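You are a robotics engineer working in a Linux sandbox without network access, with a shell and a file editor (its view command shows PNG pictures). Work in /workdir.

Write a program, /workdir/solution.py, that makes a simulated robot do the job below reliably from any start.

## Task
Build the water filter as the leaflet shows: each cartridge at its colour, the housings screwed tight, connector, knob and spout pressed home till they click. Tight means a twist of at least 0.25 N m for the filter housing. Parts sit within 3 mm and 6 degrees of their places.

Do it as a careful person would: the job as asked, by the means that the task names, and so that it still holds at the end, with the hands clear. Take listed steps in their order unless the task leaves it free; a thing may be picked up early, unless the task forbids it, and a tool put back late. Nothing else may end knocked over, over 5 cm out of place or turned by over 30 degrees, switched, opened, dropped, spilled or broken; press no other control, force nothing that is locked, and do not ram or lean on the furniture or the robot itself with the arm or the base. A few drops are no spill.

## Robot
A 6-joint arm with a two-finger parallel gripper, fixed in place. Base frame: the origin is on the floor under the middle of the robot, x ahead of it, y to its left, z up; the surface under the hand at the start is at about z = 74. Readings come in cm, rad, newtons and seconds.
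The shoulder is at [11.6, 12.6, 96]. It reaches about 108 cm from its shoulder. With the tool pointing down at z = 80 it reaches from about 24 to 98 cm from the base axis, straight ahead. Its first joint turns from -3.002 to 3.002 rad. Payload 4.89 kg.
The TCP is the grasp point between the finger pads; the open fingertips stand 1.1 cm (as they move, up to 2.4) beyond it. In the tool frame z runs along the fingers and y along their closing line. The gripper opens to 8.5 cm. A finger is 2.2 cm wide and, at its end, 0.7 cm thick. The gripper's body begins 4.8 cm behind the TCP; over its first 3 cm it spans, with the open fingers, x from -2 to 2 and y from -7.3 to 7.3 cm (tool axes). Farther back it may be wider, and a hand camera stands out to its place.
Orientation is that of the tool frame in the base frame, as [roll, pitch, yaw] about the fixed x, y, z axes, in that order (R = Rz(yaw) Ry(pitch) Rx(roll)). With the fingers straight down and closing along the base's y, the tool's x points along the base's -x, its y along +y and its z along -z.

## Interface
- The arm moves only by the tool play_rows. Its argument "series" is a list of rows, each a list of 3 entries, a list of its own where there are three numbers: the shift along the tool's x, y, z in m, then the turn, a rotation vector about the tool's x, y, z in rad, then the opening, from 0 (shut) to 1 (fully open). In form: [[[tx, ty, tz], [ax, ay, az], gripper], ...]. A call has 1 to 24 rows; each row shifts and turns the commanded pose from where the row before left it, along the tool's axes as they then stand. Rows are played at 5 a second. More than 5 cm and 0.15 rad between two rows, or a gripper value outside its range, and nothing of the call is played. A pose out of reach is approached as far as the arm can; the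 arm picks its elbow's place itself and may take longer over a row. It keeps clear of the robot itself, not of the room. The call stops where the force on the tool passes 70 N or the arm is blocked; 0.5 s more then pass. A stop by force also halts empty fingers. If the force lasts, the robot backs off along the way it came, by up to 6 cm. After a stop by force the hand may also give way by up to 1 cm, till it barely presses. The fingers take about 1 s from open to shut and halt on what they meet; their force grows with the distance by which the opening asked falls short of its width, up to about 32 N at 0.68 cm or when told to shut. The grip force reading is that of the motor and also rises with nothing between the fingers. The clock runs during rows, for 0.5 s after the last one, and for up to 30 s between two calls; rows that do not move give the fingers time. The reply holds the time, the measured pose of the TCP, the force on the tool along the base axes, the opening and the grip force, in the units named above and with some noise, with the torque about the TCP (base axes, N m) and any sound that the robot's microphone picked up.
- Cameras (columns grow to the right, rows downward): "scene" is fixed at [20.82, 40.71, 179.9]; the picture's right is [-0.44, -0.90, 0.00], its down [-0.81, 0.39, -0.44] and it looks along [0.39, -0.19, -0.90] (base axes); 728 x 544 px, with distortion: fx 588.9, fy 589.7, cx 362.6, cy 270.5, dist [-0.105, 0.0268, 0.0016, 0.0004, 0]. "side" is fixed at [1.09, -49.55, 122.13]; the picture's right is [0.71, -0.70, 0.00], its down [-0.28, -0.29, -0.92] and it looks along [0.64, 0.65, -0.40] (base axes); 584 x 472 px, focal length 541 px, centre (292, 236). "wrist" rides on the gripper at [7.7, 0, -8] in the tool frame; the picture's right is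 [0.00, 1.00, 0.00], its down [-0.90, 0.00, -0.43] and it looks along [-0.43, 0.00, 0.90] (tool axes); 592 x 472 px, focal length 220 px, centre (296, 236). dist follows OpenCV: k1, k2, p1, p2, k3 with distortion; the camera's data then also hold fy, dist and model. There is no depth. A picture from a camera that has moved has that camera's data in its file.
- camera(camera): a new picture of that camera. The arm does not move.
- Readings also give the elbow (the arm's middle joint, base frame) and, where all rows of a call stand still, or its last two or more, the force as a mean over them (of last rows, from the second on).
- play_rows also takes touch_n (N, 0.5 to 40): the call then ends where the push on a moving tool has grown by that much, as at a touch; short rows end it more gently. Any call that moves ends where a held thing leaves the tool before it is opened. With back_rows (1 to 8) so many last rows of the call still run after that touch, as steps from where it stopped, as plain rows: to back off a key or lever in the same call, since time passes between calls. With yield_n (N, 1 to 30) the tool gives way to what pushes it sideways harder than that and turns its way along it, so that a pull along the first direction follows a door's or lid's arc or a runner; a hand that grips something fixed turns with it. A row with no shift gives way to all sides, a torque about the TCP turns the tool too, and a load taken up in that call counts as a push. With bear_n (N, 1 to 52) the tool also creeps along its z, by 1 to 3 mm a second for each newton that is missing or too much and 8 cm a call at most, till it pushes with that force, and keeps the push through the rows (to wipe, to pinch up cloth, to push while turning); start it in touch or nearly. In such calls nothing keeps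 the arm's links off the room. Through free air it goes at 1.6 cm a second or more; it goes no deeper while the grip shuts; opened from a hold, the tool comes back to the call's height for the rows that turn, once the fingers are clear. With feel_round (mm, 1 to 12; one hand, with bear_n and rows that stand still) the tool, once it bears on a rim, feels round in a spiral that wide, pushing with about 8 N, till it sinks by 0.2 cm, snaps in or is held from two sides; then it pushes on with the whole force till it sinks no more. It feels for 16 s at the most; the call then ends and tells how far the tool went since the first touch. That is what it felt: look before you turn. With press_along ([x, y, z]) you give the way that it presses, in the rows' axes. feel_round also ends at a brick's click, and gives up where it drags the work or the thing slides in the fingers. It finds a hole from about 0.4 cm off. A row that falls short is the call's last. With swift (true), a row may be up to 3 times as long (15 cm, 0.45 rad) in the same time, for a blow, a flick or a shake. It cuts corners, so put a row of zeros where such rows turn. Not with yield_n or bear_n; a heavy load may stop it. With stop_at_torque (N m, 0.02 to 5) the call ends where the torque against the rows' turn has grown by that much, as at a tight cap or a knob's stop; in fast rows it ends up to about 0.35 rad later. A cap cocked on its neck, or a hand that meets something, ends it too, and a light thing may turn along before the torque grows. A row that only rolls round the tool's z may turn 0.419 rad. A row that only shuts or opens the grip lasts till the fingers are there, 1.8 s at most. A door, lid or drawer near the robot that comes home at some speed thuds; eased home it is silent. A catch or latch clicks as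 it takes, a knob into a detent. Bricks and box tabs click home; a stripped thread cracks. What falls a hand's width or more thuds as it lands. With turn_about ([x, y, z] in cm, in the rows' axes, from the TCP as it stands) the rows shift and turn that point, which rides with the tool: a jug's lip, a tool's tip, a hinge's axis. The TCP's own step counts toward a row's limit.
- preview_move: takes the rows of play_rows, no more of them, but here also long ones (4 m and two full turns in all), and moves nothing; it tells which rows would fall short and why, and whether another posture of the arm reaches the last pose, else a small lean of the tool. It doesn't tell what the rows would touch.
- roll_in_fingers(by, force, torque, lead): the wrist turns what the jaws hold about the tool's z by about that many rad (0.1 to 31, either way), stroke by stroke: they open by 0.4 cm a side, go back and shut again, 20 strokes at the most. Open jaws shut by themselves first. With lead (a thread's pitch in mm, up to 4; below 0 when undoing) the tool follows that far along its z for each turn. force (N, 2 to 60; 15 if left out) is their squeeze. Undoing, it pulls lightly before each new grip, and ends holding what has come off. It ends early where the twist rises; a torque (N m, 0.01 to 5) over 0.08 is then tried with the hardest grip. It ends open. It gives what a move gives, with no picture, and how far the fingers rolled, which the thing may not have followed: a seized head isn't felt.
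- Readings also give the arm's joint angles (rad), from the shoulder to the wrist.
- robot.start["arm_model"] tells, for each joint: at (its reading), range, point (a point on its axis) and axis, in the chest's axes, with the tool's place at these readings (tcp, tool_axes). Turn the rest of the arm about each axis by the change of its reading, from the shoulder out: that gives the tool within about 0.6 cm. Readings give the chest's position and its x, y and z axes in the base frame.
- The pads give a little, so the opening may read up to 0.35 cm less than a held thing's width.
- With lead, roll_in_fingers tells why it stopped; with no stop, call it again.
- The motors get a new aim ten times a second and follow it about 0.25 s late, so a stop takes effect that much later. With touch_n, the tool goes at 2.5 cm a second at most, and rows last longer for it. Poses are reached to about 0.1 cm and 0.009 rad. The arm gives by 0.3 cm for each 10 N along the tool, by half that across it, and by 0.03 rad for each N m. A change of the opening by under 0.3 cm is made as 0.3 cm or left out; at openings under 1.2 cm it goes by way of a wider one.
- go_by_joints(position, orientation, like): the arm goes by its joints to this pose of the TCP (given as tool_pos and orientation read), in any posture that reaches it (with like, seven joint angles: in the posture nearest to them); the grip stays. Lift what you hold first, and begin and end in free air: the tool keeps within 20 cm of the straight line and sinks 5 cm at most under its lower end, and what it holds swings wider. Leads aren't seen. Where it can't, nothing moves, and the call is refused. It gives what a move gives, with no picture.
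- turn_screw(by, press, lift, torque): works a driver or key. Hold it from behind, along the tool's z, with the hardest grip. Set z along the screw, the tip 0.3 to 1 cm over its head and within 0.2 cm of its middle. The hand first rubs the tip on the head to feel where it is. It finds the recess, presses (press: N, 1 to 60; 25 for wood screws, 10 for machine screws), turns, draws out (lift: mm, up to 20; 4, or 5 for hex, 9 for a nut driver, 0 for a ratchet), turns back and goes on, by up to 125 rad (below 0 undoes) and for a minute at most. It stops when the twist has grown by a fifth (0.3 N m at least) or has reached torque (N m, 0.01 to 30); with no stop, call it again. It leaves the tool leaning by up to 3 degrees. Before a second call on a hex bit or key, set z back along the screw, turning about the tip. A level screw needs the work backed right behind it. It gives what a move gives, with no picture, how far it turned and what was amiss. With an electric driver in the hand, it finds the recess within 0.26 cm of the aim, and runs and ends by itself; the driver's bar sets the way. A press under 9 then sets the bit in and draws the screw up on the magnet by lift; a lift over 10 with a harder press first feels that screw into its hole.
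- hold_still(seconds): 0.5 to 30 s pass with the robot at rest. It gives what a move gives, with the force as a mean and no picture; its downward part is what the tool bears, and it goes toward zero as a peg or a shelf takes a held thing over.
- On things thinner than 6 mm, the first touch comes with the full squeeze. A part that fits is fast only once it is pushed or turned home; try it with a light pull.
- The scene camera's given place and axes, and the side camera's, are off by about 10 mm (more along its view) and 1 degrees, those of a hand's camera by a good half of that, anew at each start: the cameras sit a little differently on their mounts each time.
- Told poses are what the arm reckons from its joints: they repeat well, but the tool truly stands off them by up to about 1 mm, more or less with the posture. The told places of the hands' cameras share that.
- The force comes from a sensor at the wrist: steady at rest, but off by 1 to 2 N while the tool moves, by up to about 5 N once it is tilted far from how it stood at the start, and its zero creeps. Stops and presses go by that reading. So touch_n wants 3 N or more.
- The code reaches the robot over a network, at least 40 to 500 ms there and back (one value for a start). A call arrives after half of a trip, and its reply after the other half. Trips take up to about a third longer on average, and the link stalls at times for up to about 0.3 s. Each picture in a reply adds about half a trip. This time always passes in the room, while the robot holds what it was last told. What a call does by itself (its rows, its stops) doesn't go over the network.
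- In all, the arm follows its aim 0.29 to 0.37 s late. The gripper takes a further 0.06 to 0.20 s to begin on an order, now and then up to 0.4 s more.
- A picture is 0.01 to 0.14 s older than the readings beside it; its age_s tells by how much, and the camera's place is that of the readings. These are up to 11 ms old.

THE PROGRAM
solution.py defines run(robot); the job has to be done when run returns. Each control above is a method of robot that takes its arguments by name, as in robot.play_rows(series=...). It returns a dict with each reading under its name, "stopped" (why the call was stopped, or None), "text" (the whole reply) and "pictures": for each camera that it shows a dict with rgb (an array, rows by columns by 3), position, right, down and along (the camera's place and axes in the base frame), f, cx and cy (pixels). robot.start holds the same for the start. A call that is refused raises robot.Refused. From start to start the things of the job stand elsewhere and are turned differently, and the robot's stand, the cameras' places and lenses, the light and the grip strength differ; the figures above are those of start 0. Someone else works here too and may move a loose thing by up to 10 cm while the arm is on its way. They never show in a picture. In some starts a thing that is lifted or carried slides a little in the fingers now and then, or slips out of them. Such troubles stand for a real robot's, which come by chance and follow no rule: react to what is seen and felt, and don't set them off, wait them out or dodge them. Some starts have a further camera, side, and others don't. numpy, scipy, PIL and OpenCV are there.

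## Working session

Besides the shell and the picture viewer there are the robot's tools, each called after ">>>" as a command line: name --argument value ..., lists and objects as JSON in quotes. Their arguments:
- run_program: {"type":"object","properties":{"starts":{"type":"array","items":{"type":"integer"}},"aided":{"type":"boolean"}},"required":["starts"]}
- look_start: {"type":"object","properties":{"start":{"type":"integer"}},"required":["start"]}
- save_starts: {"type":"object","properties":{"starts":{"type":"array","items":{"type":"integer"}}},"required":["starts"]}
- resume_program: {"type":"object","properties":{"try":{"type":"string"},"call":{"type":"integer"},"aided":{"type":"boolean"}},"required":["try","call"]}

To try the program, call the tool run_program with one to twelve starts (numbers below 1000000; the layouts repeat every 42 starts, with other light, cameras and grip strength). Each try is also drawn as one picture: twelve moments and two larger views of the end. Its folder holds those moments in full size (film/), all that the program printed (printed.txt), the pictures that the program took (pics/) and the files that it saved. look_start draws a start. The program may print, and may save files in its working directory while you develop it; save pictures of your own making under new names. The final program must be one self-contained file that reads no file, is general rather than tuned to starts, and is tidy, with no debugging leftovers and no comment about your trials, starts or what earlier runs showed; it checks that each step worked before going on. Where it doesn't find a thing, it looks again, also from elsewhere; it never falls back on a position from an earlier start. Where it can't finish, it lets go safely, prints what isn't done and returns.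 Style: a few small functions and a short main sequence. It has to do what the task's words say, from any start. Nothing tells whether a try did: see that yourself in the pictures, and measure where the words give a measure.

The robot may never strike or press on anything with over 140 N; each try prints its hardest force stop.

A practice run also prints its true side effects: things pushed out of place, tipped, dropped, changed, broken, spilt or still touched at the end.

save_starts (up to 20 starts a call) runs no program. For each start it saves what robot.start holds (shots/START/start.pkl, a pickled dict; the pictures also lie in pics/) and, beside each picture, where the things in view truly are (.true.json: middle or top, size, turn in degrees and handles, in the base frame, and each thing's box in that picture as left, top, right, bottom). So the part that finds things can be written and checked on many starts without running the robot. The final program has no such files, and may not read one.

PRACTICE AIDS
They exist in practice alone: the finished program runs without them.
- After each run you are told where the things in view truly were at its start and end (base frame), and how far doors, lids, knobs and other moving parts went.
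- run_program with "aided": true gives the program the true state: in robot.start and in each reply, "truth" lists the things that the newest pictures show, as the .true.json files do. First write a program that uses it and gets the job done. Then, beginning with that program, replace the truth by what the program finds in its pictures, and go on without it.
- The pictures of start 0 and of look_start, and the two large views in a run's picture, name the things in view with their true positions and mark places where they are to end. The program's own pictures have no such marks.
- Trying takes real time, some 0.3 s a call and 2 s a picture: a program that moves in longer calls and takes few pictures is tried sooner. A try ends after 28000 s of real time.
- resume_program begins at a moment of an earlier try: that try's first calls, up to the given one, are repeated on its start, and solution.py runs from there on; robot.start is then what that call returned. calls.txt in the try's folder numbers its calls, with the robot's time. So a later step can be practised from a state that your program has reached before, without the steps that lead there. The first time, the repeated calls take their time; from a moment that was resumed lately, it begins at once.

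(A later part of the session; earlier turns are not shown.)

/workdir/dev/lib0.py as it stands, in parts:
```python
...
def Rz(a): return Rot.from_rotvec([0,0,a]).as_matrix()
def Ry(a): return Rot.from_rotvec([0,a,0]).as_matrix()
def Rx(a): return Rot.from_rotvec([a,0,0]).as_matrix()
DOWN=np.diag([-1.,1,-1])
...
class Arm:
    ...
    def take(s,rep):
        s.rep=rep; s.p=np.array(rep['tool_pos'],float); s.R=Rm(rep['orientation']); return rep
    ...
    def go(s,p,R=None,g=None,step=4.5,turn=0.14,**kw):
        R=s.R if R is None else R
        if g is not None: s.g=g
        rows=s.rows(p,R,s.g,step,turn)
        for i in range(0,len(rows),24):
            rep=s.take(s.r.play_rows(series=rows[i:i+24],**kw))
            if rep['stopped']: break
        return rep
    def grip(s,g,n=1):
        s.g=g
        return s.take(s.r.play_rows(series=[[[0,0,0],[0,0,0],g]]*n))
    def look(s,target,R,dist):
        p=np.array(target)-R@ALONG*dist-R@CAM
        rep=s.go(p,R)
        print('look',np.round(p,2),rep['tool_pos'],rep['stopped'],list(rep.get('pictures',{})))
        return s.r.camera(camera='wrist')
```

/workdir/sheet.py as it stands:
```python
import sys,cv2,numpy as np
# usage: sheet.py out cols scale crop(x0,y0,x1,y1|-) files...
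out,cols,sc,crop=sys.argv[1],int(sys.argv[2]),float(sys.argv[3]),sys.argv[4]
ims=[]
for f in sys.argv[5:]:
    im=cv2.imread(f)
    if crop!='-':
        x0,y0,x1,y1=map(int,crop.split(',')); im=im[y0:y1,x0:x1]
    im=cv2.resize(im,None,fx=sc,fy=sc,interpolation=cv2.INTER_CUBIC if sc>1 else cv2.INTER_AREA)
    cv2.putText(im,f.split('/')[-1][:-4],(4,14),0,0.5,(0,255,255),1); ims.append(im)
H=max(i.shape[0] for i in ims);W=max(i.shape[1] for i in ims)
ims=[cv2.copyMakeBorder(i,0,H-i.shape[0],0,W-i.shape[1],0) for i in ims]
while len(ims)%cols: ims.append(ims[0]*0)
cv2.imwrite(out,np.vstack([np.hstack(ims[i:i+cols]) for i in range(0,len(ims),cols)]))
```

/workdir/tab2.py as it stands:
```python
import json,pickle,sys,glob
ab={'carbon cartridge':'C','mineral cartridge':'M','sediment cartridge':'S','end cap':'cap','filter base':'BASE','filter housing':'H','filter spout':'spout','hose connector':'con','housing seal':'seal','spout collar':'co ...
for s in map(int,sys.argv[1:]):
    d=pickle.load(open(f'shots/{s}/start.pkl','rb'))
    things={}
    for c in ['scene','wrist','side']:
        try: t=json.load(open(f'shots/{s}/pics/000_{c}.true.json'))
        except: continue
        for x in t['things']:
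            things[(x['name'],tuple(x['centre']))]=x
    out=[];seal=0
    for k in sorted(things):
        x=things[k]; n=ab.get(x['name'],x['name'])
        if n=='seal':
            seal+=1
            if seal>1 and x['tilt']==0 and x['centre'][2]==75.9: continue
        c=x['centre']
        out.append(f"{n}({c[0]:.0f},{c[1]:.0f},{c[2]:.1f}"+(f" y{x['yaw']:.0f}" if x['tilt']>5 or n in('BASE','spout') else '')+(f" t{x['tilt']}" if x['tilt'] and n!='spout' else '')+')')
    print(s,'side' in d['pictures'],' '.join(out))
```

View /workdir/pics/top0.png

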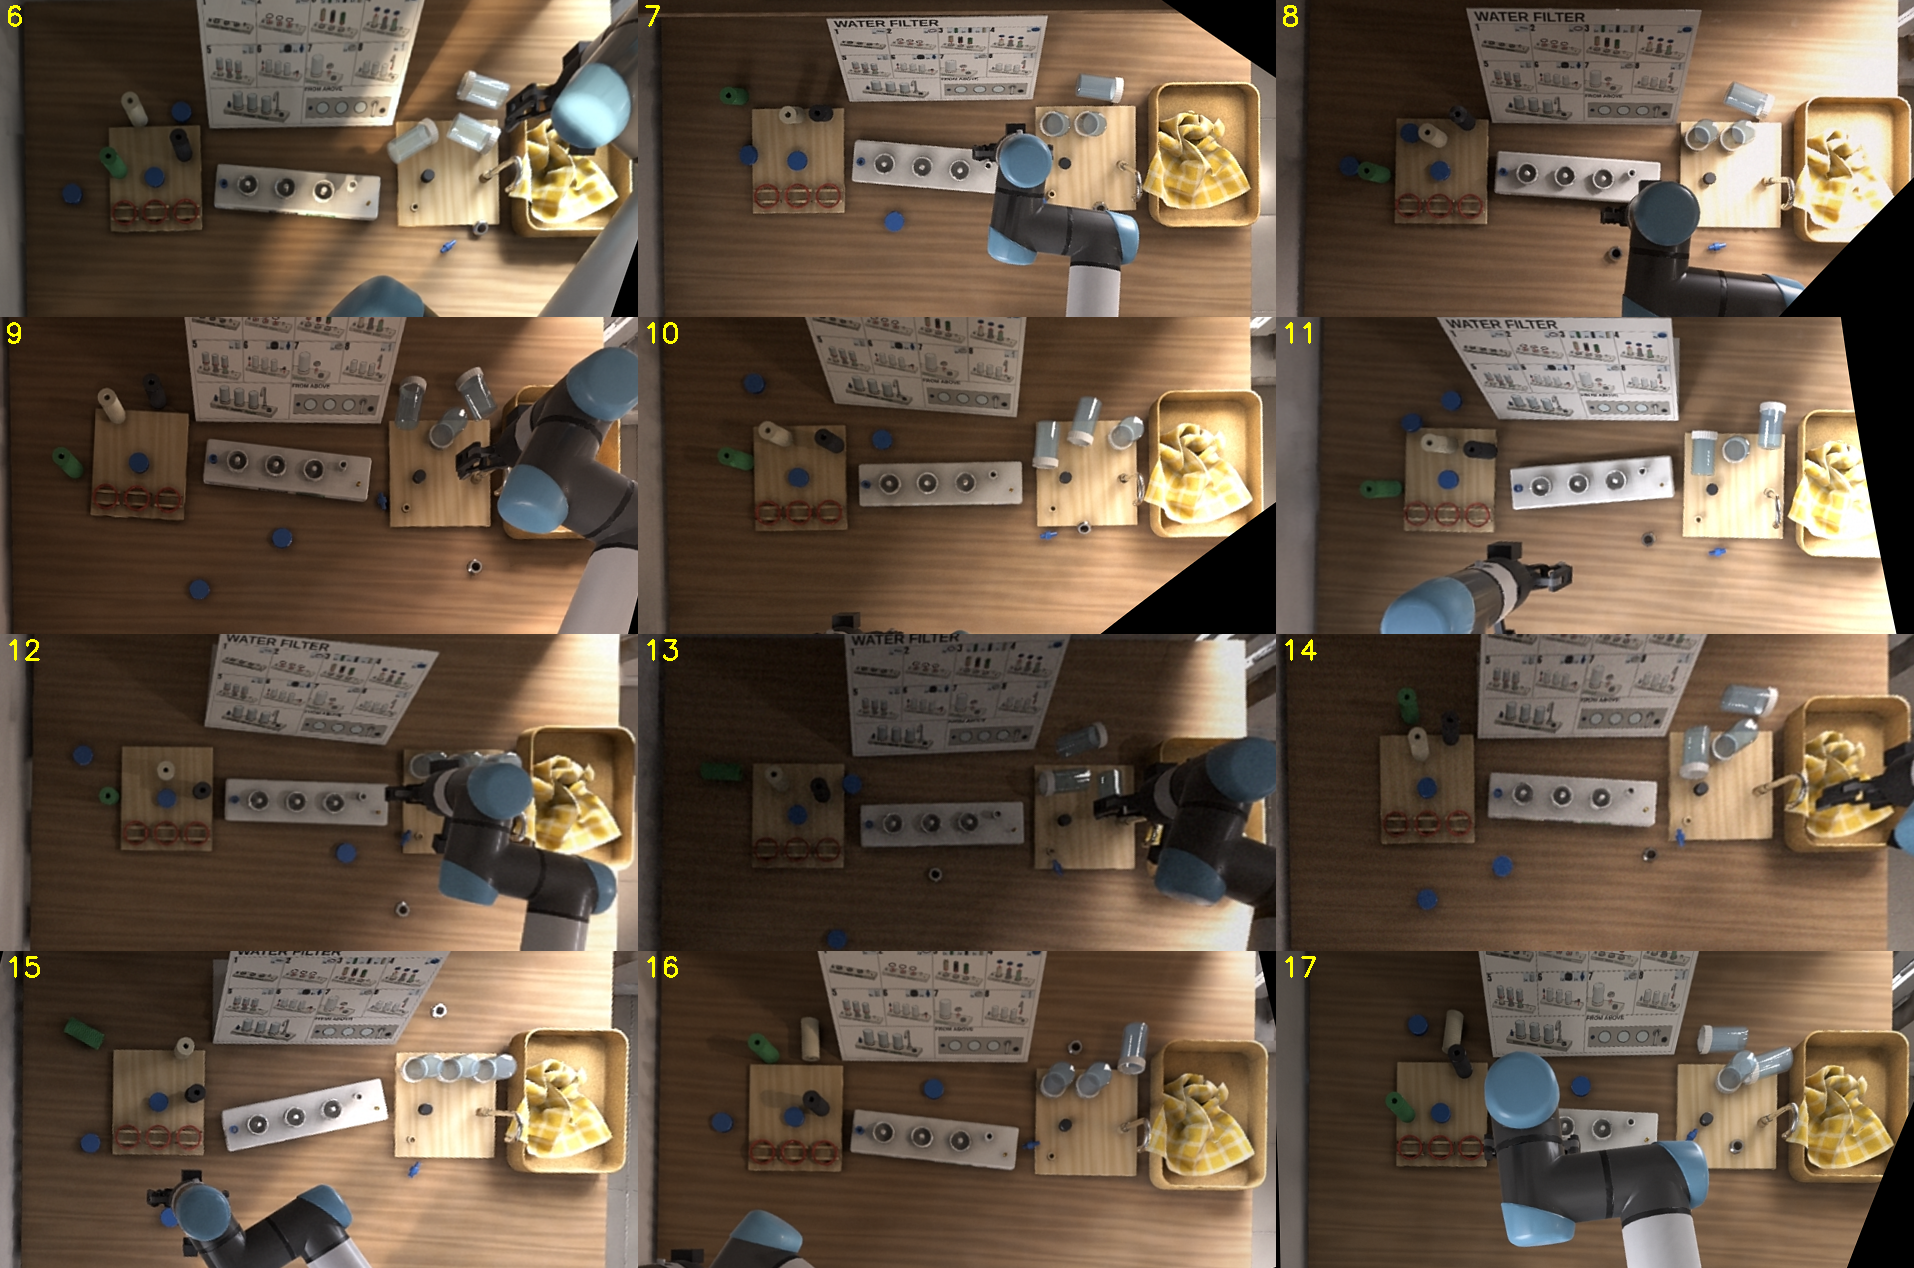

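View /workdir/pics/top1.png

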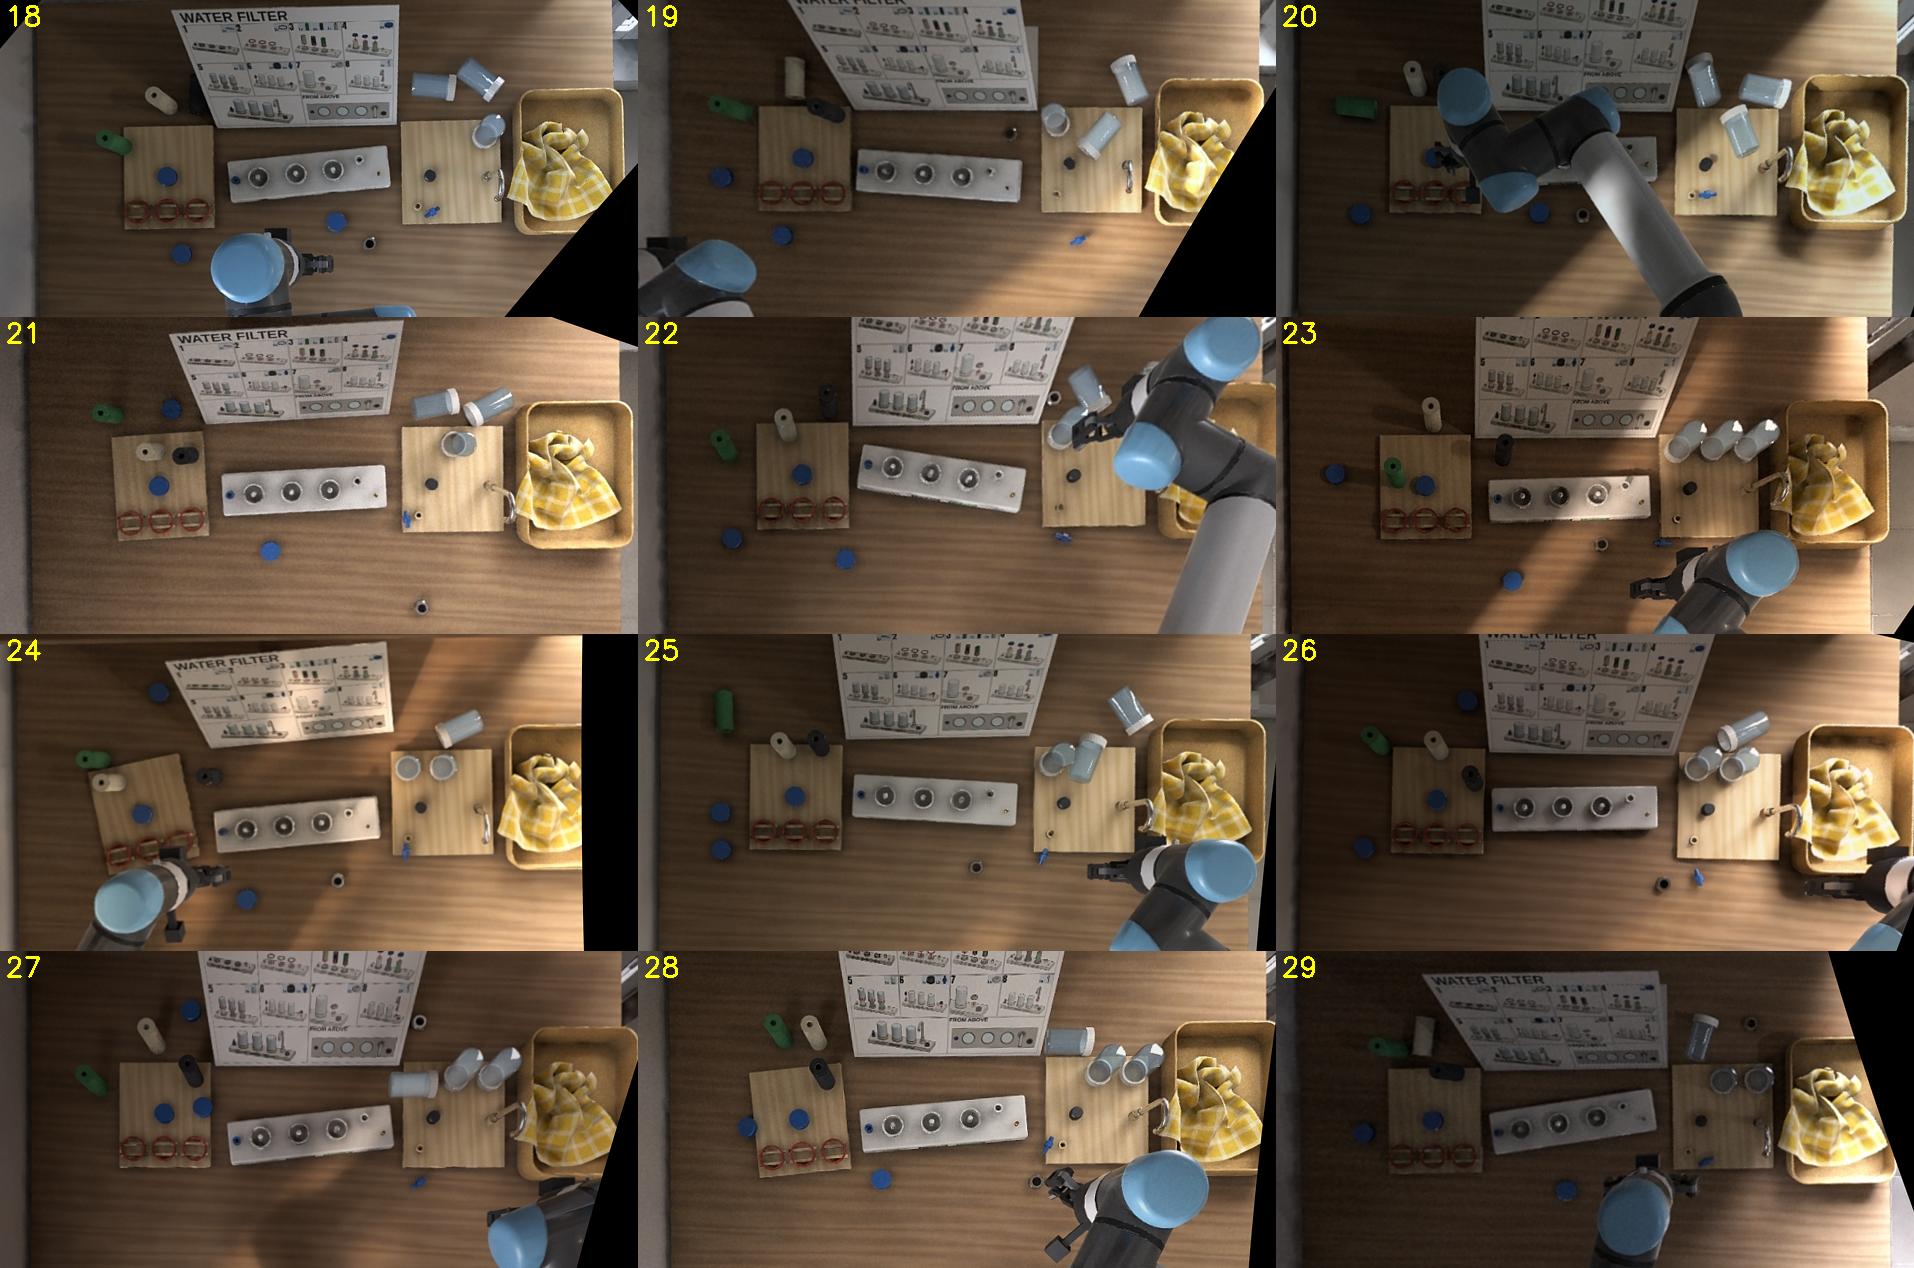

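View /workdir/pics/top2.png

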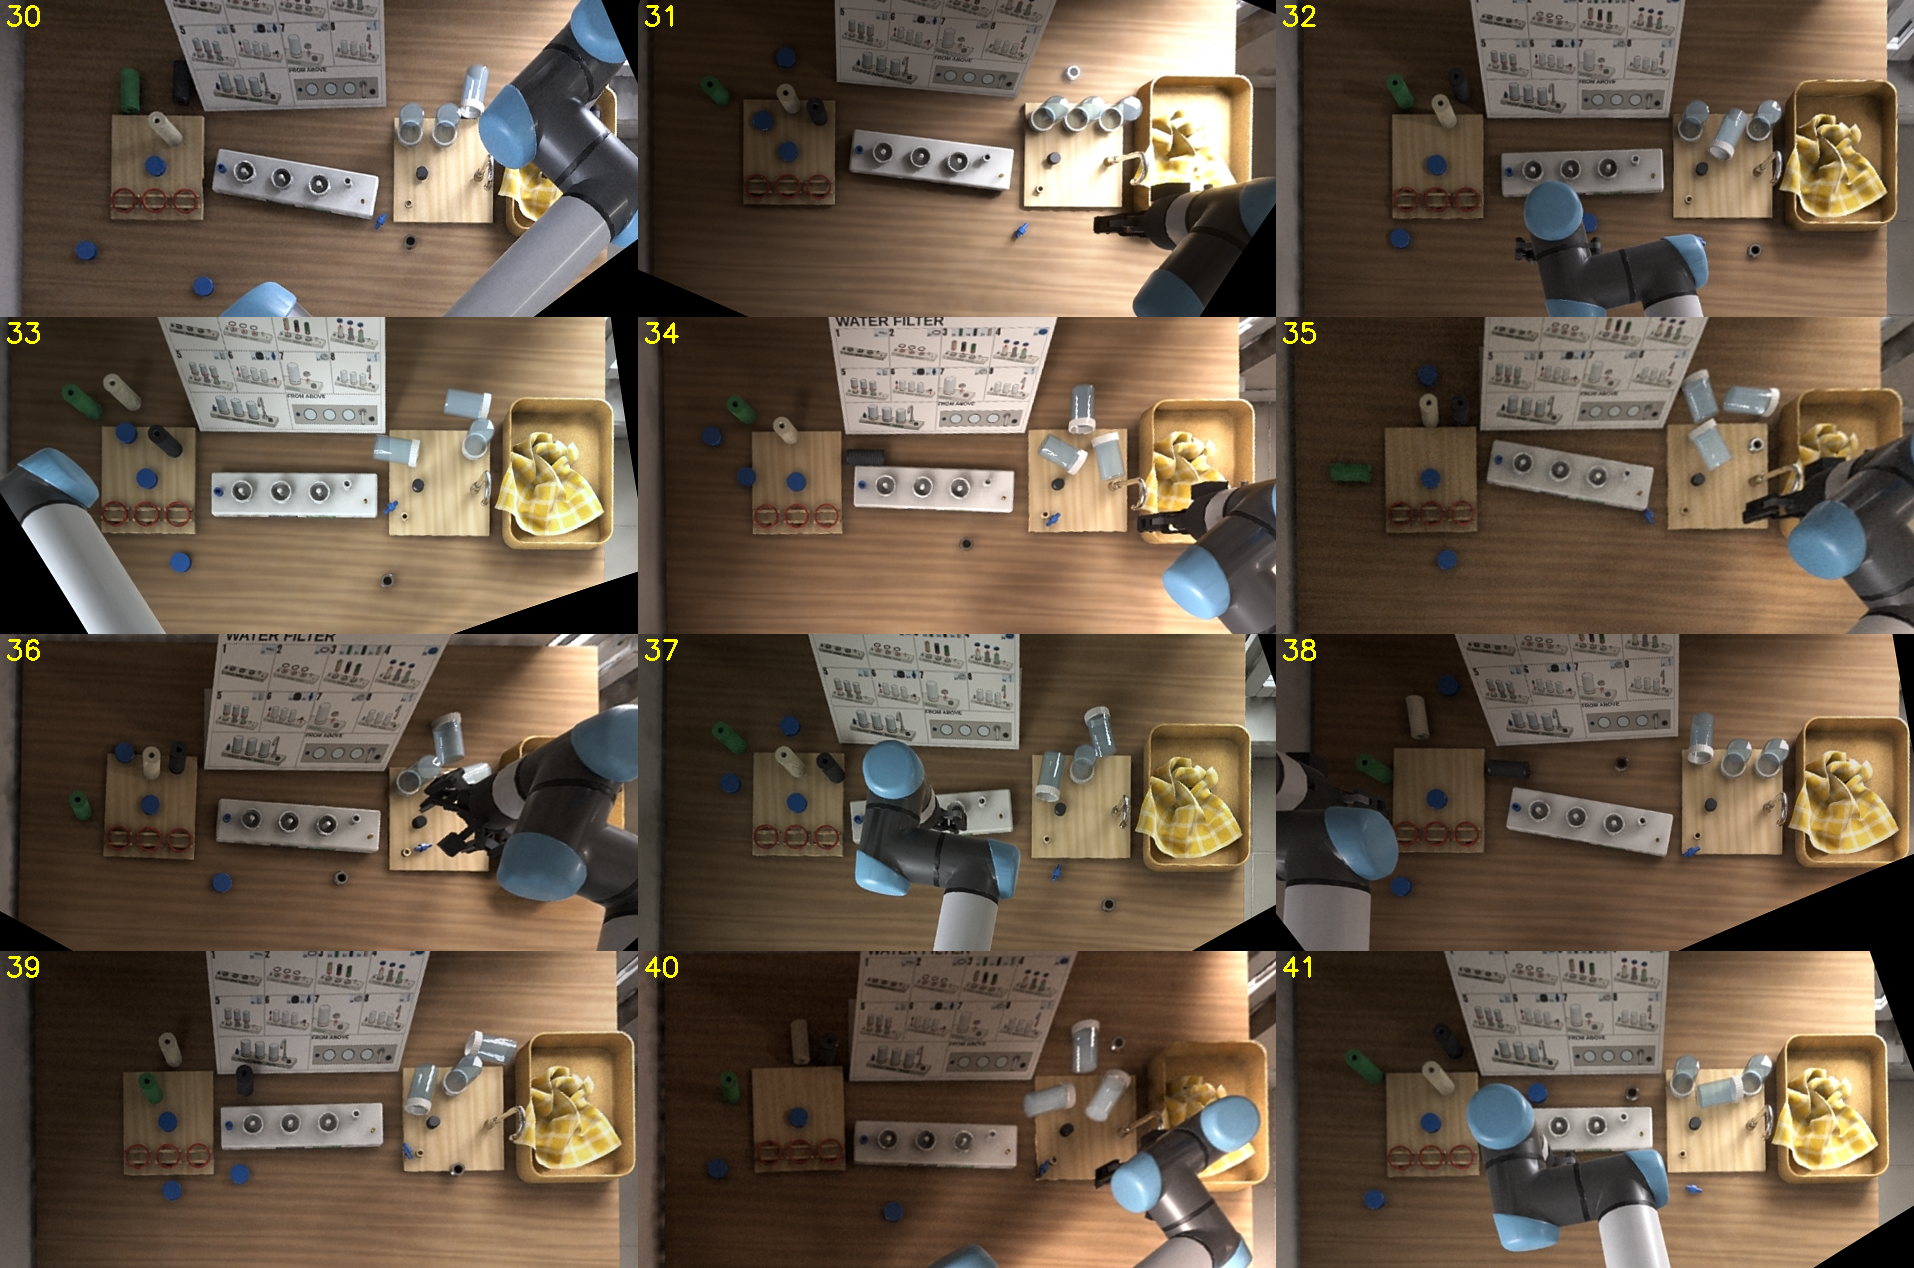

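```bash
cd /workdir
cat dev/lib0.py > solution.py; cat >> solution.py <<'E'
def run(robot):
    a=Arm(robot)
    def sh(tag,want=None):
        e='' if want is None else np.round(a.p-want,2)
        print(tag,a.rep['t'],a.rep['tool_pos'],a.rep['orientation'],e,a.rep['contact_force'],a.rep['opening'],a.rep['gripper_force'])
    w=np.array([50,10,95.])
    a.go(w,DOWN); sh('go',w)
    for i in range(3): a.grip(1); sh('still',w)
    a.take(robot.hold_still(seconds=1)); sh('hold',w)
    for i in range(3): a.go(w,DOWN); sh('again',w)
    for d in ([.03,0,0],[.03,0,0],[.03,0,0],[-.03,0,0],[-.03,0,0],[-.03,0,0],[0,.05,0],[0,.05,0],[0,-.05,0],[0,-.05,0],[0,0,.05],[0,0,.05],[0,0,-.05],[0,0,-.05]):
        a.go(a.p+d); sh('small %s'%d,w)
    for d in ([5,0,0],[0,5,0],[0,0,5],[-5,-5,-5],[10,10,0],[0,0,0]):
        a.go(w+d,DOWN); sh('mid',w+d); a.grip(1,2); sh('   still',w+d); a.go(w+d,DOWN); sh('   again',w+d)
    for g in (0.8,0.6,0.4,0.3,0.2,0.1,0.0,0.2,0.5,1):
        a.grip(g); sh('grip %s'%g)
        if g in (0.6,0.3,0.0): robot.camera(camera='wrist')
    t=np.array([56.5,22,77.5])
    for yaw,pitch,roll,dist in [(0,0,0,24),(0,0.44,0,22),(0.8,0.2,0,22),(1.57,0.2,0,22),(2.4,0.1,0,24),(-0.8,0.2,0,22),(-1.57,0.2,0,22),(-2.3,0.1,0,24),(0,-0.5,0,20),(0,-0.2,0.4,20),(0,-0.2,-0.4,20),(0,0,0,35)]:
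        a.look(t,Rz(yaw)@Ry(pitch)@Rx(roll)@DOWN,dist)
        if abs(yaw)>2: a.go(a.p,DOWN)
    for t in [(56,30,77.5),(57.5,18,77.5),(58.5,7,77.5)]:
        a.look(t,Ry(-0.6)@DOWN,15.5)
        a.look(t,Ry(0.2)@DOWN,15)
    a.go([50,10,105],DOWN)
    for yaw in (0,1.57):
        a.go(a.p,Rz(yaw)@DOWN)
        robot.camera(camera='side'); robot.camera(camera='scene')
E
```

```text
(no output)
```

>>> run_program --starts '[0,23,31]' --aided true

```text
start 0: the program ran to its end; ended at 141 s after 98 calls; force stops 0; side effects: none; picture: runs/006_start0/film.png
truly, at the start (base frame, cm): filter base middle [57.0, 20.4, 76.6], turned -83.0 degrees; housing seal middle [53.0, 58.5, 75.9], turned -90.0 degrees; sediment cartridge middle [75.7, 47.6, 78.2], turned -158.0 degrees; end cap middle [70.2, 55.4, 75.6], turned 102.0 degrees; housing seal middle [53.0, 51.5, 75.9], turned -90.0 degrees; carbon cartridge middle [68.2, 34.1, 75.8], turned 93.0 degrees; end cap middle [61.0, 51.5, 75.6], turned -90.0 degrees; housing seal middle [53.0, 44.5, 75.9], turned -90.0 degrees; mineral cartridge middle [62.1, 67.3, 75.9], turned -176.0 degrees; end cap middle [61.0, 44.5, 75.6], turned -90.0 degrees; spout collar middle [46.9, -13.1, 74.6], turned 42.0 degrees; filter housing middle [69.0, -6.7, 79.9], turned -90.0 degrees; filter housing middle [69.0, -14.5, 79.9], turned -90.0 degrees; filter housing middle [69.0, -22.3, 79.9], turned -90.0 degrees; hose connector middle [44.9, -4.1, 74.9], turned -83.0 degrees; filter spout middle [56.3, -22.5, 82.9], turned -90.0 degrees
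truly, at the end (base frame, cm): filter base middle [57.0, 20.4, 76.6], turned -83.0 degrees; housing seal middle [53.0, 58.5, 75.9], turned -90.0 degrees; sediment cartridge middle [75.7, 47.6, 78.2], turned -158.0 degrees; end cap middle [70.2, 55.4, 75.6], turned 102.0 degrees; housing seal middle [53.0, 51.5, 75.9], turned -90.0 degrees; carbon cartridge middle [68.2, 34.1, 75.8], turned 93.0 degrees; end cap middle [61.0, 51.5, 75.6], turned -90.0 degrees; housing seal middle [53.0, 44.5, 75.9], turned -90.0 degrees; mineral cartridge middle [62.1, 67.3, 75.9], turned -176.0 degrees; end cap middle [61.0, 44.5, 75.6], turned -90.0 degrees; spout collar middle [46.9, -13.1, 74.6], turned 42.0 degrees; filter housing middle [69.0, -6.7, 79.9], turned -90.0 degrees; filter housing middle [69.0, -14.5, 79.9], turned -90.0 degrees; filter housing middle [69.0, -22.3, 79.9], turned -90.0 degrees; hose connector middle [44.9, -4.1, 74.9], turned -83.0 degrees; filter spout middle [56.3, -22.5, 82.9], turned -90.0 degrees
38] [ 0.01  0.01 -0.02] [-0.1, 0.0, 1.0] 8.52 0.1
mid 47.2 [60.04, 20.03, 94.99] [-3.133, -0.002, -3.14] [ 0.04  0.03 -0.01] [0.3, 0.2, 0.2] 8.52 0.1
   still 48.6 [60.03, 20.01, 94.99] [-3.136, 0.002, -3.14] [ 0.03  0.01 -0.01] [-0.3, -0.1, 0.0] 8.52 0.0
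   again 49.8 [60.03, 20.01, 94.98] [-3.136, 0.002, -3.14] [ 0.03  0.01 -0.02] [0.5, -0.5, 0.0] 8.52 0.0
mid 51.6 [49.91, 10.02, 94.97] [3.136, 0.0, 3.135] [-0.09  0.02 -0.03] [0.0, 0.2, 0.4] 8.52 0.0
   still 53.0 [49.93, 10.04, 94.97] [3.14, -0.004, 3.134] [-0.07  0.04 -0.03] [0.1, 0.0, 0.4] 8.52 0.0
   again 54.2 [50.02, 10.01, 94.98] [3.138, -0.003, -3.14] [ 0.02  0.01 -0.02] [0.2, -0.3, 0.8] 8.52 0.1
grip 0.8 55.9 [50.02, 10.01, 94.98] [3.14, -0.003, -3.14]  [0.3, -0.3, 0.5] 6.84 0.1
grip 0.6 57.5 [50.02, 10.01, 94.98] [3.14, -0.003, -3.14]  [0.4, -0.3, 0.5] 5.12 0.1
grip 0.4 59.8 [50.02, 10.01, 94.98] [3.14, -0.003, -3.14]  [-0.1, -0.1, 0.8] 3.45 0.0
grip 0.3 61.2 [50.02, 10.01, 94.98] [3.14, -0.003, -3.14]  [0.0, -0.3, 0.7] 2.52 0.1
grip 0.2 63.4 [50.02, 10.01, 94.98] [3.14, -0.003, -3.14]  [0.4, -0.2, 0.9] 1.72 0.0
grip 0.1 64.8 [50.02, 10.01, 94.98] [3.14, -0.003, -3.14]  [0.3, 0.0, 0.5] 0.88 0.1
grip 0.0 66.5 [50.02, 10.01, 94.98] [3.14, -0.003, -3.14]  [-0.3, -0.4, 0.8] 0.0 25.6
grip 0.2 68.7 [50.02, 10.01, 94.98] [3.14, -0.003, -3.14]  [0.3, -0.4, 0.6] 1.68 0.1
grip 0.5 70.3 [50.02, 10.01, 94.98] [3.14, -0.003, -3.14]  [0.2, -0.5, 0.9] 4.28 0.1
grip 1 72.1 [50.02, 10.01, 94.98] [3.14, -0.003, -3.14]  [0.2, -0.3, 0.4] 8.52 0.1
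look [53.82 22.   91.14] [53.74, 22.06, 91.23] None []
look [59.89 22.   88.98] [59.9, 21.94, 88.98] None []
look [56.9  22.41 89.46] [56.9, 22.44, 89.41] None []
look [56.5  22.57 89.46] [56.6, 22.55, 89.53] None []
look [57.47 21.12 91.34] [57.38, 21.05, 91.25] None []
look [56.9  21.59 89.46] [56.93, 21.66, 89.41] None []
look [56.5  21.43 89.46] [56.46, 21.35, 89.49] None []
look [57.37 22.98 91.34] [57.37, 23.03, 91.28] None []
look [50.85 22.   85.84] [50.86, 21.99, 85.86] None []
look [53.73 18.09 86.36] [53.74, 18.09, 86.37] None []
look [53.73 25.91 86.36] [53.72, 25.96, 86.41] None []
look [ 49.06  22.   101.05] [49.01, 21.99, 101.04] None []
look [53.45 30.   82.99] [53.43, 30.06, 83.06] None []
look [58.28 30.   82.67] [58.23, 30.06, 82.62] None []
look [54.95 18.   82.99] [55.01, 18.0, 82.97] None []
look [59.78 18.   82.67] [59.81, 17.94, 82.61] None []
look [55.95  7.   82.99] [55.98, 7.04, 83.1] None []
look [60.78  7.   82.67] [60.8, 6.95, 82.67] None []

start 23: the program ran to its end; ended at 110 s after 98 calls; force stops 0; side effects: none; picture: runs/006_start23/film.png
truly, at the start (base frame, cm): filter base middle [72.7, -6.5, 76.6], turned -89.0 degrees; housing seal middle [68.0, 33.5, 75.9], turned -90.0 degrees; sediment cartridge middle [90.8, 24.6, 78.2], turned 156.0 degrees; end cap middle [79.1, 47.2, 74.6], turned -95.0 degrees; housing seal middle [68.0, 26.5, 75.9], turned -90.0 degrees; carbon cartridge middle [82.9, 8.6, 78.2], turned 79.0 degrees; end cap middle [76.0, 26.5, 75.6], turned -90.0 degrees; housing seal middle [68.0, 19.5, 75.9], turned -90.0 degrees; mineral cartridge middle [77.5, 32.8, 79.2], turned 2.0 degrees; end cap middle [54.1, 6.7, 74.6], turned 71.0 degrees; spout collar middle [62.4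, -14.1, 74.6], turned -92.0 degrees; filter housing middle [84.0, -31.7, 79.9], turned -90.0 degrees; filter housing middle [84.0, -39.5, 79.9], turned -90.0 degrees; filter housing middle [84.0, -47.3, 79.9], turned -90.0 degrees; hose connector middle [62.6, -28.2, 74.9], turned 177.0 degrees; filter spout middle [71.3, -47.5, 82.9], turned -90.0 degrees
truly, at the end (base frame, cm): filter base middle [72.7, -6.5, 76.6], turned -89.0 degrees; housing seal middle [68.0, 33.5, 75.9], turned -90.0 degrees; sediment cartridge middle [90.8, 24.6, 78.2], turned 156.0 degrees; end cap middle [79.1, 47.2, 74.6], turned -95.0 degrees; housing seal middle [68.0, 26.5, 75.9], turned -90.0 degrees; carbon cartridge middle [82.9, 8.6, 78.2], turned 79.0 degrees; end cap middle [76.0, 26.5, 75.6], turned -90.0 degrees; housing seal middle [68.0, 19.5, 75.9], turned -90.0 degrees; mineral cartridge middle [77.5, 32.8, 79.2], turned 2.0 degrees; end cap middle [54.1, 6.7, 74.6], turned 71.0 degrees; spout collar middle [62.4, -14.1, 74.6], turned -92.0 degrees; filter housing middle [84.0, -31.7, 79.9], turned -90.0 degrees; filter housing middle [84.0, -39.5, 79.9], turned -90.0 degrees; filter housing middle [84.0, -47.3, 79.9], turned -90.0 degrees; hose connector middle [62.6, -28.2, 74.9], turned 177.0 degrees; filter spout middle [71.3, -47.5, 82.9], turned -90.0 degrees
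.05, 4.99, 89.98] [-3.141, 0.0, 3.135] [ 0.05 -0.01 -0.02] [-0.2, -0.2, 0.3] 8.52 0.0
mid 38.1 [59.95, 20.02, 94.94] [-3.139, -0.003, -3.14] [-0.05  0.02 -0.06] [0.2, -0.1, -0.7] 8.52 0.1
   still 39.2 [59.94, 19.99, 95.0] [3.141, 0.0, -3.14] [-0.06 -0.01  0.  ] [0.0, -0.1, -0.4] 8.52 0.1
   again 40.2 [60.04, 19.96, 95.01] [3.141, 0.0, -3.14] [ 0.04 -0.04  0.01] [0.1, -0.3, -0.4] 8.52 0.1
mid 41.8 [49.97, 10.02, 95.0] [3.138, 0.004, -3.14] [-0.03  0.02  0.  ] [0.2, 0.4, 0.0] 8.52 0.0
   still 42.9 [49.98, 10.04, 95.02] [3.142, 0.0, 3.142] [-0.02  0.04  0.02] [0.5, 0.4, -0.1] 8.52 0.0
   again 43.9 [49.98, 10.04, 95.02] [3.142, 0.0, 3.142] [-0.02  0.04  0.02] [0.6, 0.6, 0.0] 8.52 0.1
grip 0.8 45.2 [49.98, 10.04, 95.02] [3.142, 0.0, 3.142]  [0.4, 0.5, -0.2] 6.84 0.1
grip 0.6 46.6 [49.98, 10.04, 95.02] [3.142, 0.0, 3.142]  [0.5, 0.5, -0.1] 5.11 0.1
grip 0.4 48.1 [49.98, 10.04, 95.02] [3.142, 0.0, 3.142]  [0.6, 0.3, -0.1] 3.43 0.0
grip 0.3 49.5 [49.98, 10.04, 95.02] [3.142, 0.0, 3.142]  [0.4, 0.7, 0.3] 2.52 0.1
grip 0.2 51.0 [49.98, 10.04, 95.02] [3.142, 0.0, 3.142]  [0.7, 0.6, 0.0] 1.73 0.1
grip 0.1 52.4 [49.98, 10.04, 95.02] [3.142, 0.0, 3.142]  [0.6, 0.4, 0.2] 0.89 0.2
grip 0.0 53.5 [49.98, 10.04, 95.02] [3.142, 0.0, 3.142]  [0.8, 0.6, 0.3] 0.0 28.2
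grip 0.2 55.1 [49.98, 10.04, 95.02] [3.142, 0.0, 3.142]  [0.6, 0.8, 0.3] 1.68 0.2
grip 0.5 56.4 [49.98, 10.04, 95.02] [3.142, 0.0, 3.142]  [0.4, 0.4, 0.0] 4.27 0.1
grip 1 58.0 [49.98, 10.04, 95.02] [3.142, 0.0, 3.142]  [0.9, 0.3, -0.1] 8.47 0.2
look [53.82 22.   91.14] [53.81, 22.06, 91.11] None []
look [59.89 22.   88.98] [59.92, 21.88, 89.05] None []
look [56.9  22.41 89.46] [56.85, 22.44, 89.43] None []
look [56.5  22.57 89.46] [56.57, 22.51, 89.45] None []
look [57.47 21.12 91.34] [57.47, 21.16, 91.29] None []
look [56.9  21.59 89.46] [56.87, 21.56, 89.5] None []
look [56.5  21.43 89.46] [56.56, 21.48, 89.45] None []
look [57.37 22.98 91.34] [57.33, 23.0, 91.37] None []
look [50.85 22.   85.84] [50.77, 21.97, 85.92] None []
look [53.73 18.09 86.36] [53.81, 18.15, 86.35] None []
look [53.73 25.91 86.36] [53.72, 25.94, 86.39] None []
look [ 49.06  22.   101.05] [49.0, 21.95, 101.03] None []
look [53.45 30.   82.99] [53.35, 30.03, 83.01] None []
look [58.28 30.   82.67] [58.31, 30.01, 82.7] None []
look [54.95 18.   82.99] [54.97, 18.04, 82.98] None []
look [59.78 18.   82.67] [59.76, 17.94, 82.7] None []
look [55.95  7.   82.99] [55.92, 7.1, 82.99] None []
look [60.78  7.   82.67] [60.74, 6.9, 82.64] None []

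start 31: the program ran to its end; ended at 141 s after 98 calls; force stops 0; side effects: none; picture: runs/006_start31/film.png
truly, at the start (base frame, cm): filter base middle [59.3, 13.8, 76.6], turned -97.0 degrees; housing seal middle [53.0, 53.5, 75.9], turned -90.0 degrees; sediment cartridge middle [71.8, 45.8, 79.2], turned -86.0 degrees; end cap middle [67.9, 52.3, 75.6], turned -126.0 degrees; housing seal middle [53.0, 46.5, 75.9], turned -90.0 degrees; carbon cartridge middle [69.0, 39.5, 79.2], turned -90.0 degrees; end cap middle [61.0, 46.5, 75.6], turned -90.0 degrees; housing seal middle [53.0, 39.5, 75.9], turned -90.0 degrees; mineral cartridge middle [73.7, 62.1, 78.2], turned -13.0 degrees; end cap middle [82.7, 47.3, 74.6], turned -164.0 degrees; spout collar middle [80.2, -19.2, 74.6], turned -50.0 degrees; filter housing middle [69.0, -11.7, 79.9], turned -90.0 degrees; filter housing middle [69.0, -19.5, 79.9], turned -90.0 degrees; filter housing middle [69.0, -27.3, 79.9], turned -90.0 degrees; hose connector middle [43.5, -7.6, 74.9], turned -39.0 degrees; filter spout middle [56.3, -27.5, 82.9], turned -90.0 degrees
truly, at the end (base frame, cm): filter base middle [59.3, 13.8, 76.6], turned -97.0 degrees; housing seal middle [53.0, 53.5, 75.9], turned -90.0 degrees; sediment cartridge middle [71.8, 45.8, 79.2], turned -86.0 degrees; end cap middle [67.9, 52.3, 75.6], turned -126.0 degrees; housing seal middle [53.0, 46.5, 75.9], turned -90.0 degrees; carbon cartridge middle [69.0, 39.5, 79.2], turned -90.0 degrees; end cap middle [61.0, 46.5, 75.6], turned -90.0 degrees; housing seal middle [53.0, 39.5, 75.9], turned -90.0 degrees; mineral cartridge middle [73.7, 62.1, 78.2], turned -13.0 degrees; end cap middle [82.7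, 47.3, 74.6], turned -164.0 degrees; spout collar middle [80.2, -19.2, 74.6], turned -50.0 degrees; filter housing middle [69.0, -11.7, 79.9], turned -90.0 degrees; filter housing middle [69.0, -19.5, 79.9], turned -90.0 degrees; filter housing middle [69.0, -27.3, 79.9], turned -90.0 degrees; hose connector middle [43.5, -7.6, 74.9], turned -39.0 degrees; filter spout middle [56.3, -27.5, 82.9], turned -90.0 degrees
-3.14] [ 0.01 -0.03 -0.01] [0.3, 0.2, 0.4] 8.53 0.1
mid 47.4 [59.96, 20.0, 95.12] [3.138, 0.002, -3.139] [-0.04  0.    0.12] [-0.1, -0.4, 0.2] 8.53 0.1
   still 48.8 [59.96, 19.97, 95.13] [3.138, 0.004, -3.139] [-0.04 -0.03  0.13] [0.0, -0.1, 0.1] 8.53 0.1
   again 50.1 [59.95, 19.97, 95.03] [3.14, -0.002, 3.14] [-0.05 -0.03  0.03] [-0.2, -0.3, 0.2] 8.53 0.0
mid 51.9 [50.03, 10.05, 94.95] [3.136, 0.001, 3.14] [ 0.03  0.05 -0.05] [0.4, 0.5, 0.4] 8.53 0.1
   still 53.3 [50.05, 10.08, 94.95] [3.138, -0.002, 3.14] [ 0.05  0.08 -0.05] [0.3, 0.5, 0.4] 8.53 0.1
   again 54.5 [50.0, 9.98, 95.05] [3.138, -0.002, 3.14] [ 0.   -0.02  0.05] [0.1, 0.2, 0.2] 8.53 0.1
grip 0.8 56.2 [50.01, 9.99, 95.05] [-3.137, -0.005, 3.14]  [-0.3, 0.3, -0.1] 6.84 0.0
grip 0.6 57.8 [50.01, 9.99, 95.05] [-3.137, -0.005, 3.14]  [-0.2, 0.3, 0.2] 5.12 0.0
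grip 0.4 59.9 [50.01, 9.99, 95.05] [-3.137, -0.005, 3.14]  [-0.2, 0.3, 0.2] 3.43 0.1
grip 0.3 61.7 [50.01, 9.99, 95.05] [-3.137, -0.005, 3.14]  [-0.3, 0.3, 0.1] 2.52 0.0
grip 0.2 63.8 [50.01, 9.99, 95.05] [-3.137, -0.005, 3.14]  [-0.2, 0.4, 0.1] 1.72 0.0
grip 0.1 65.4 [50.01, 9.99, 95.05] [-3.137, -0.005, 3.14]  [-0.2, 0.2, 0.2] 0.88 0.0
grip 0.0 66.8 [50.01, 9.99, 95.05] [-3.137, -0.005, 3.14]  [-0.2, 0.3, 0.0] 0.0 25.5
grip 0.2 69.0 [50.01, 9.99, 95.05] [-3.137, -0.005, 3.14]  [-0.2, 0.4, 0.1] 1.69 0.1
grip 0.5 70.7 [50.01, 9.99, 95.05] [-3.137, -0.005, 3.14]  [-0.2, 0.5, 0.1] 4.29 0.0
grip 1 72.7 [50.01, 9.99, 95.05] [-3.137, -0.005, 3.14]  [-0.1, 0.3, 0.2] 8.53 0.1
look [53.82 22.   91.14] [53.84, 22.05, 91.13] None []
look [59.89 22.   88.98] [59.87, 21.99, 89.04] None []
look [56.9  22.41 89.46] [56.92, 22.38, 89.38] None []
look [56.5  22.57 89.46] [56.49, 22.56, 89.53] None []
look [57.47 21.12 91.34] [57.44, 21.09, 91.32] None []
look [56.9  21.59 89.46] [56.87, 21.59, 89.38] None []
look [56.5  21.43 89.46] [56.53, 21.42, 89.49] None []
look [57.37 22.98 91.34] [57.36, 23.02, 91.3] None []
look [50.85 22.   85.84] [50.79, 21.96, 85.83] None []
look [53.73 18.09 86.36] [53.77, 18.1, 86.41] None []
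look [53.73 25.91 86.36] [53.72, 25.95, 86.36] None []
look [ 49.06  22.   101.05] [49.04, 21.91, 101.04] None []
look [53.45 30.   82.99] [53.45, 29.97, 83.01] None []
look [58.28 30.   82.67] [58.28, 30.06, 82.68] None []
look [54.95 18.   82.99] [55.03, 17.98, 82.9] None []
look [59.78 18.   82.67] [59.73, 18.04, 82.75] None []
look [55.95  7.   82.99] [55.89, 6.97, 82.98] None []
look [60.78  7.   82.67] [60.87, 6.99, 82.66] None []
```

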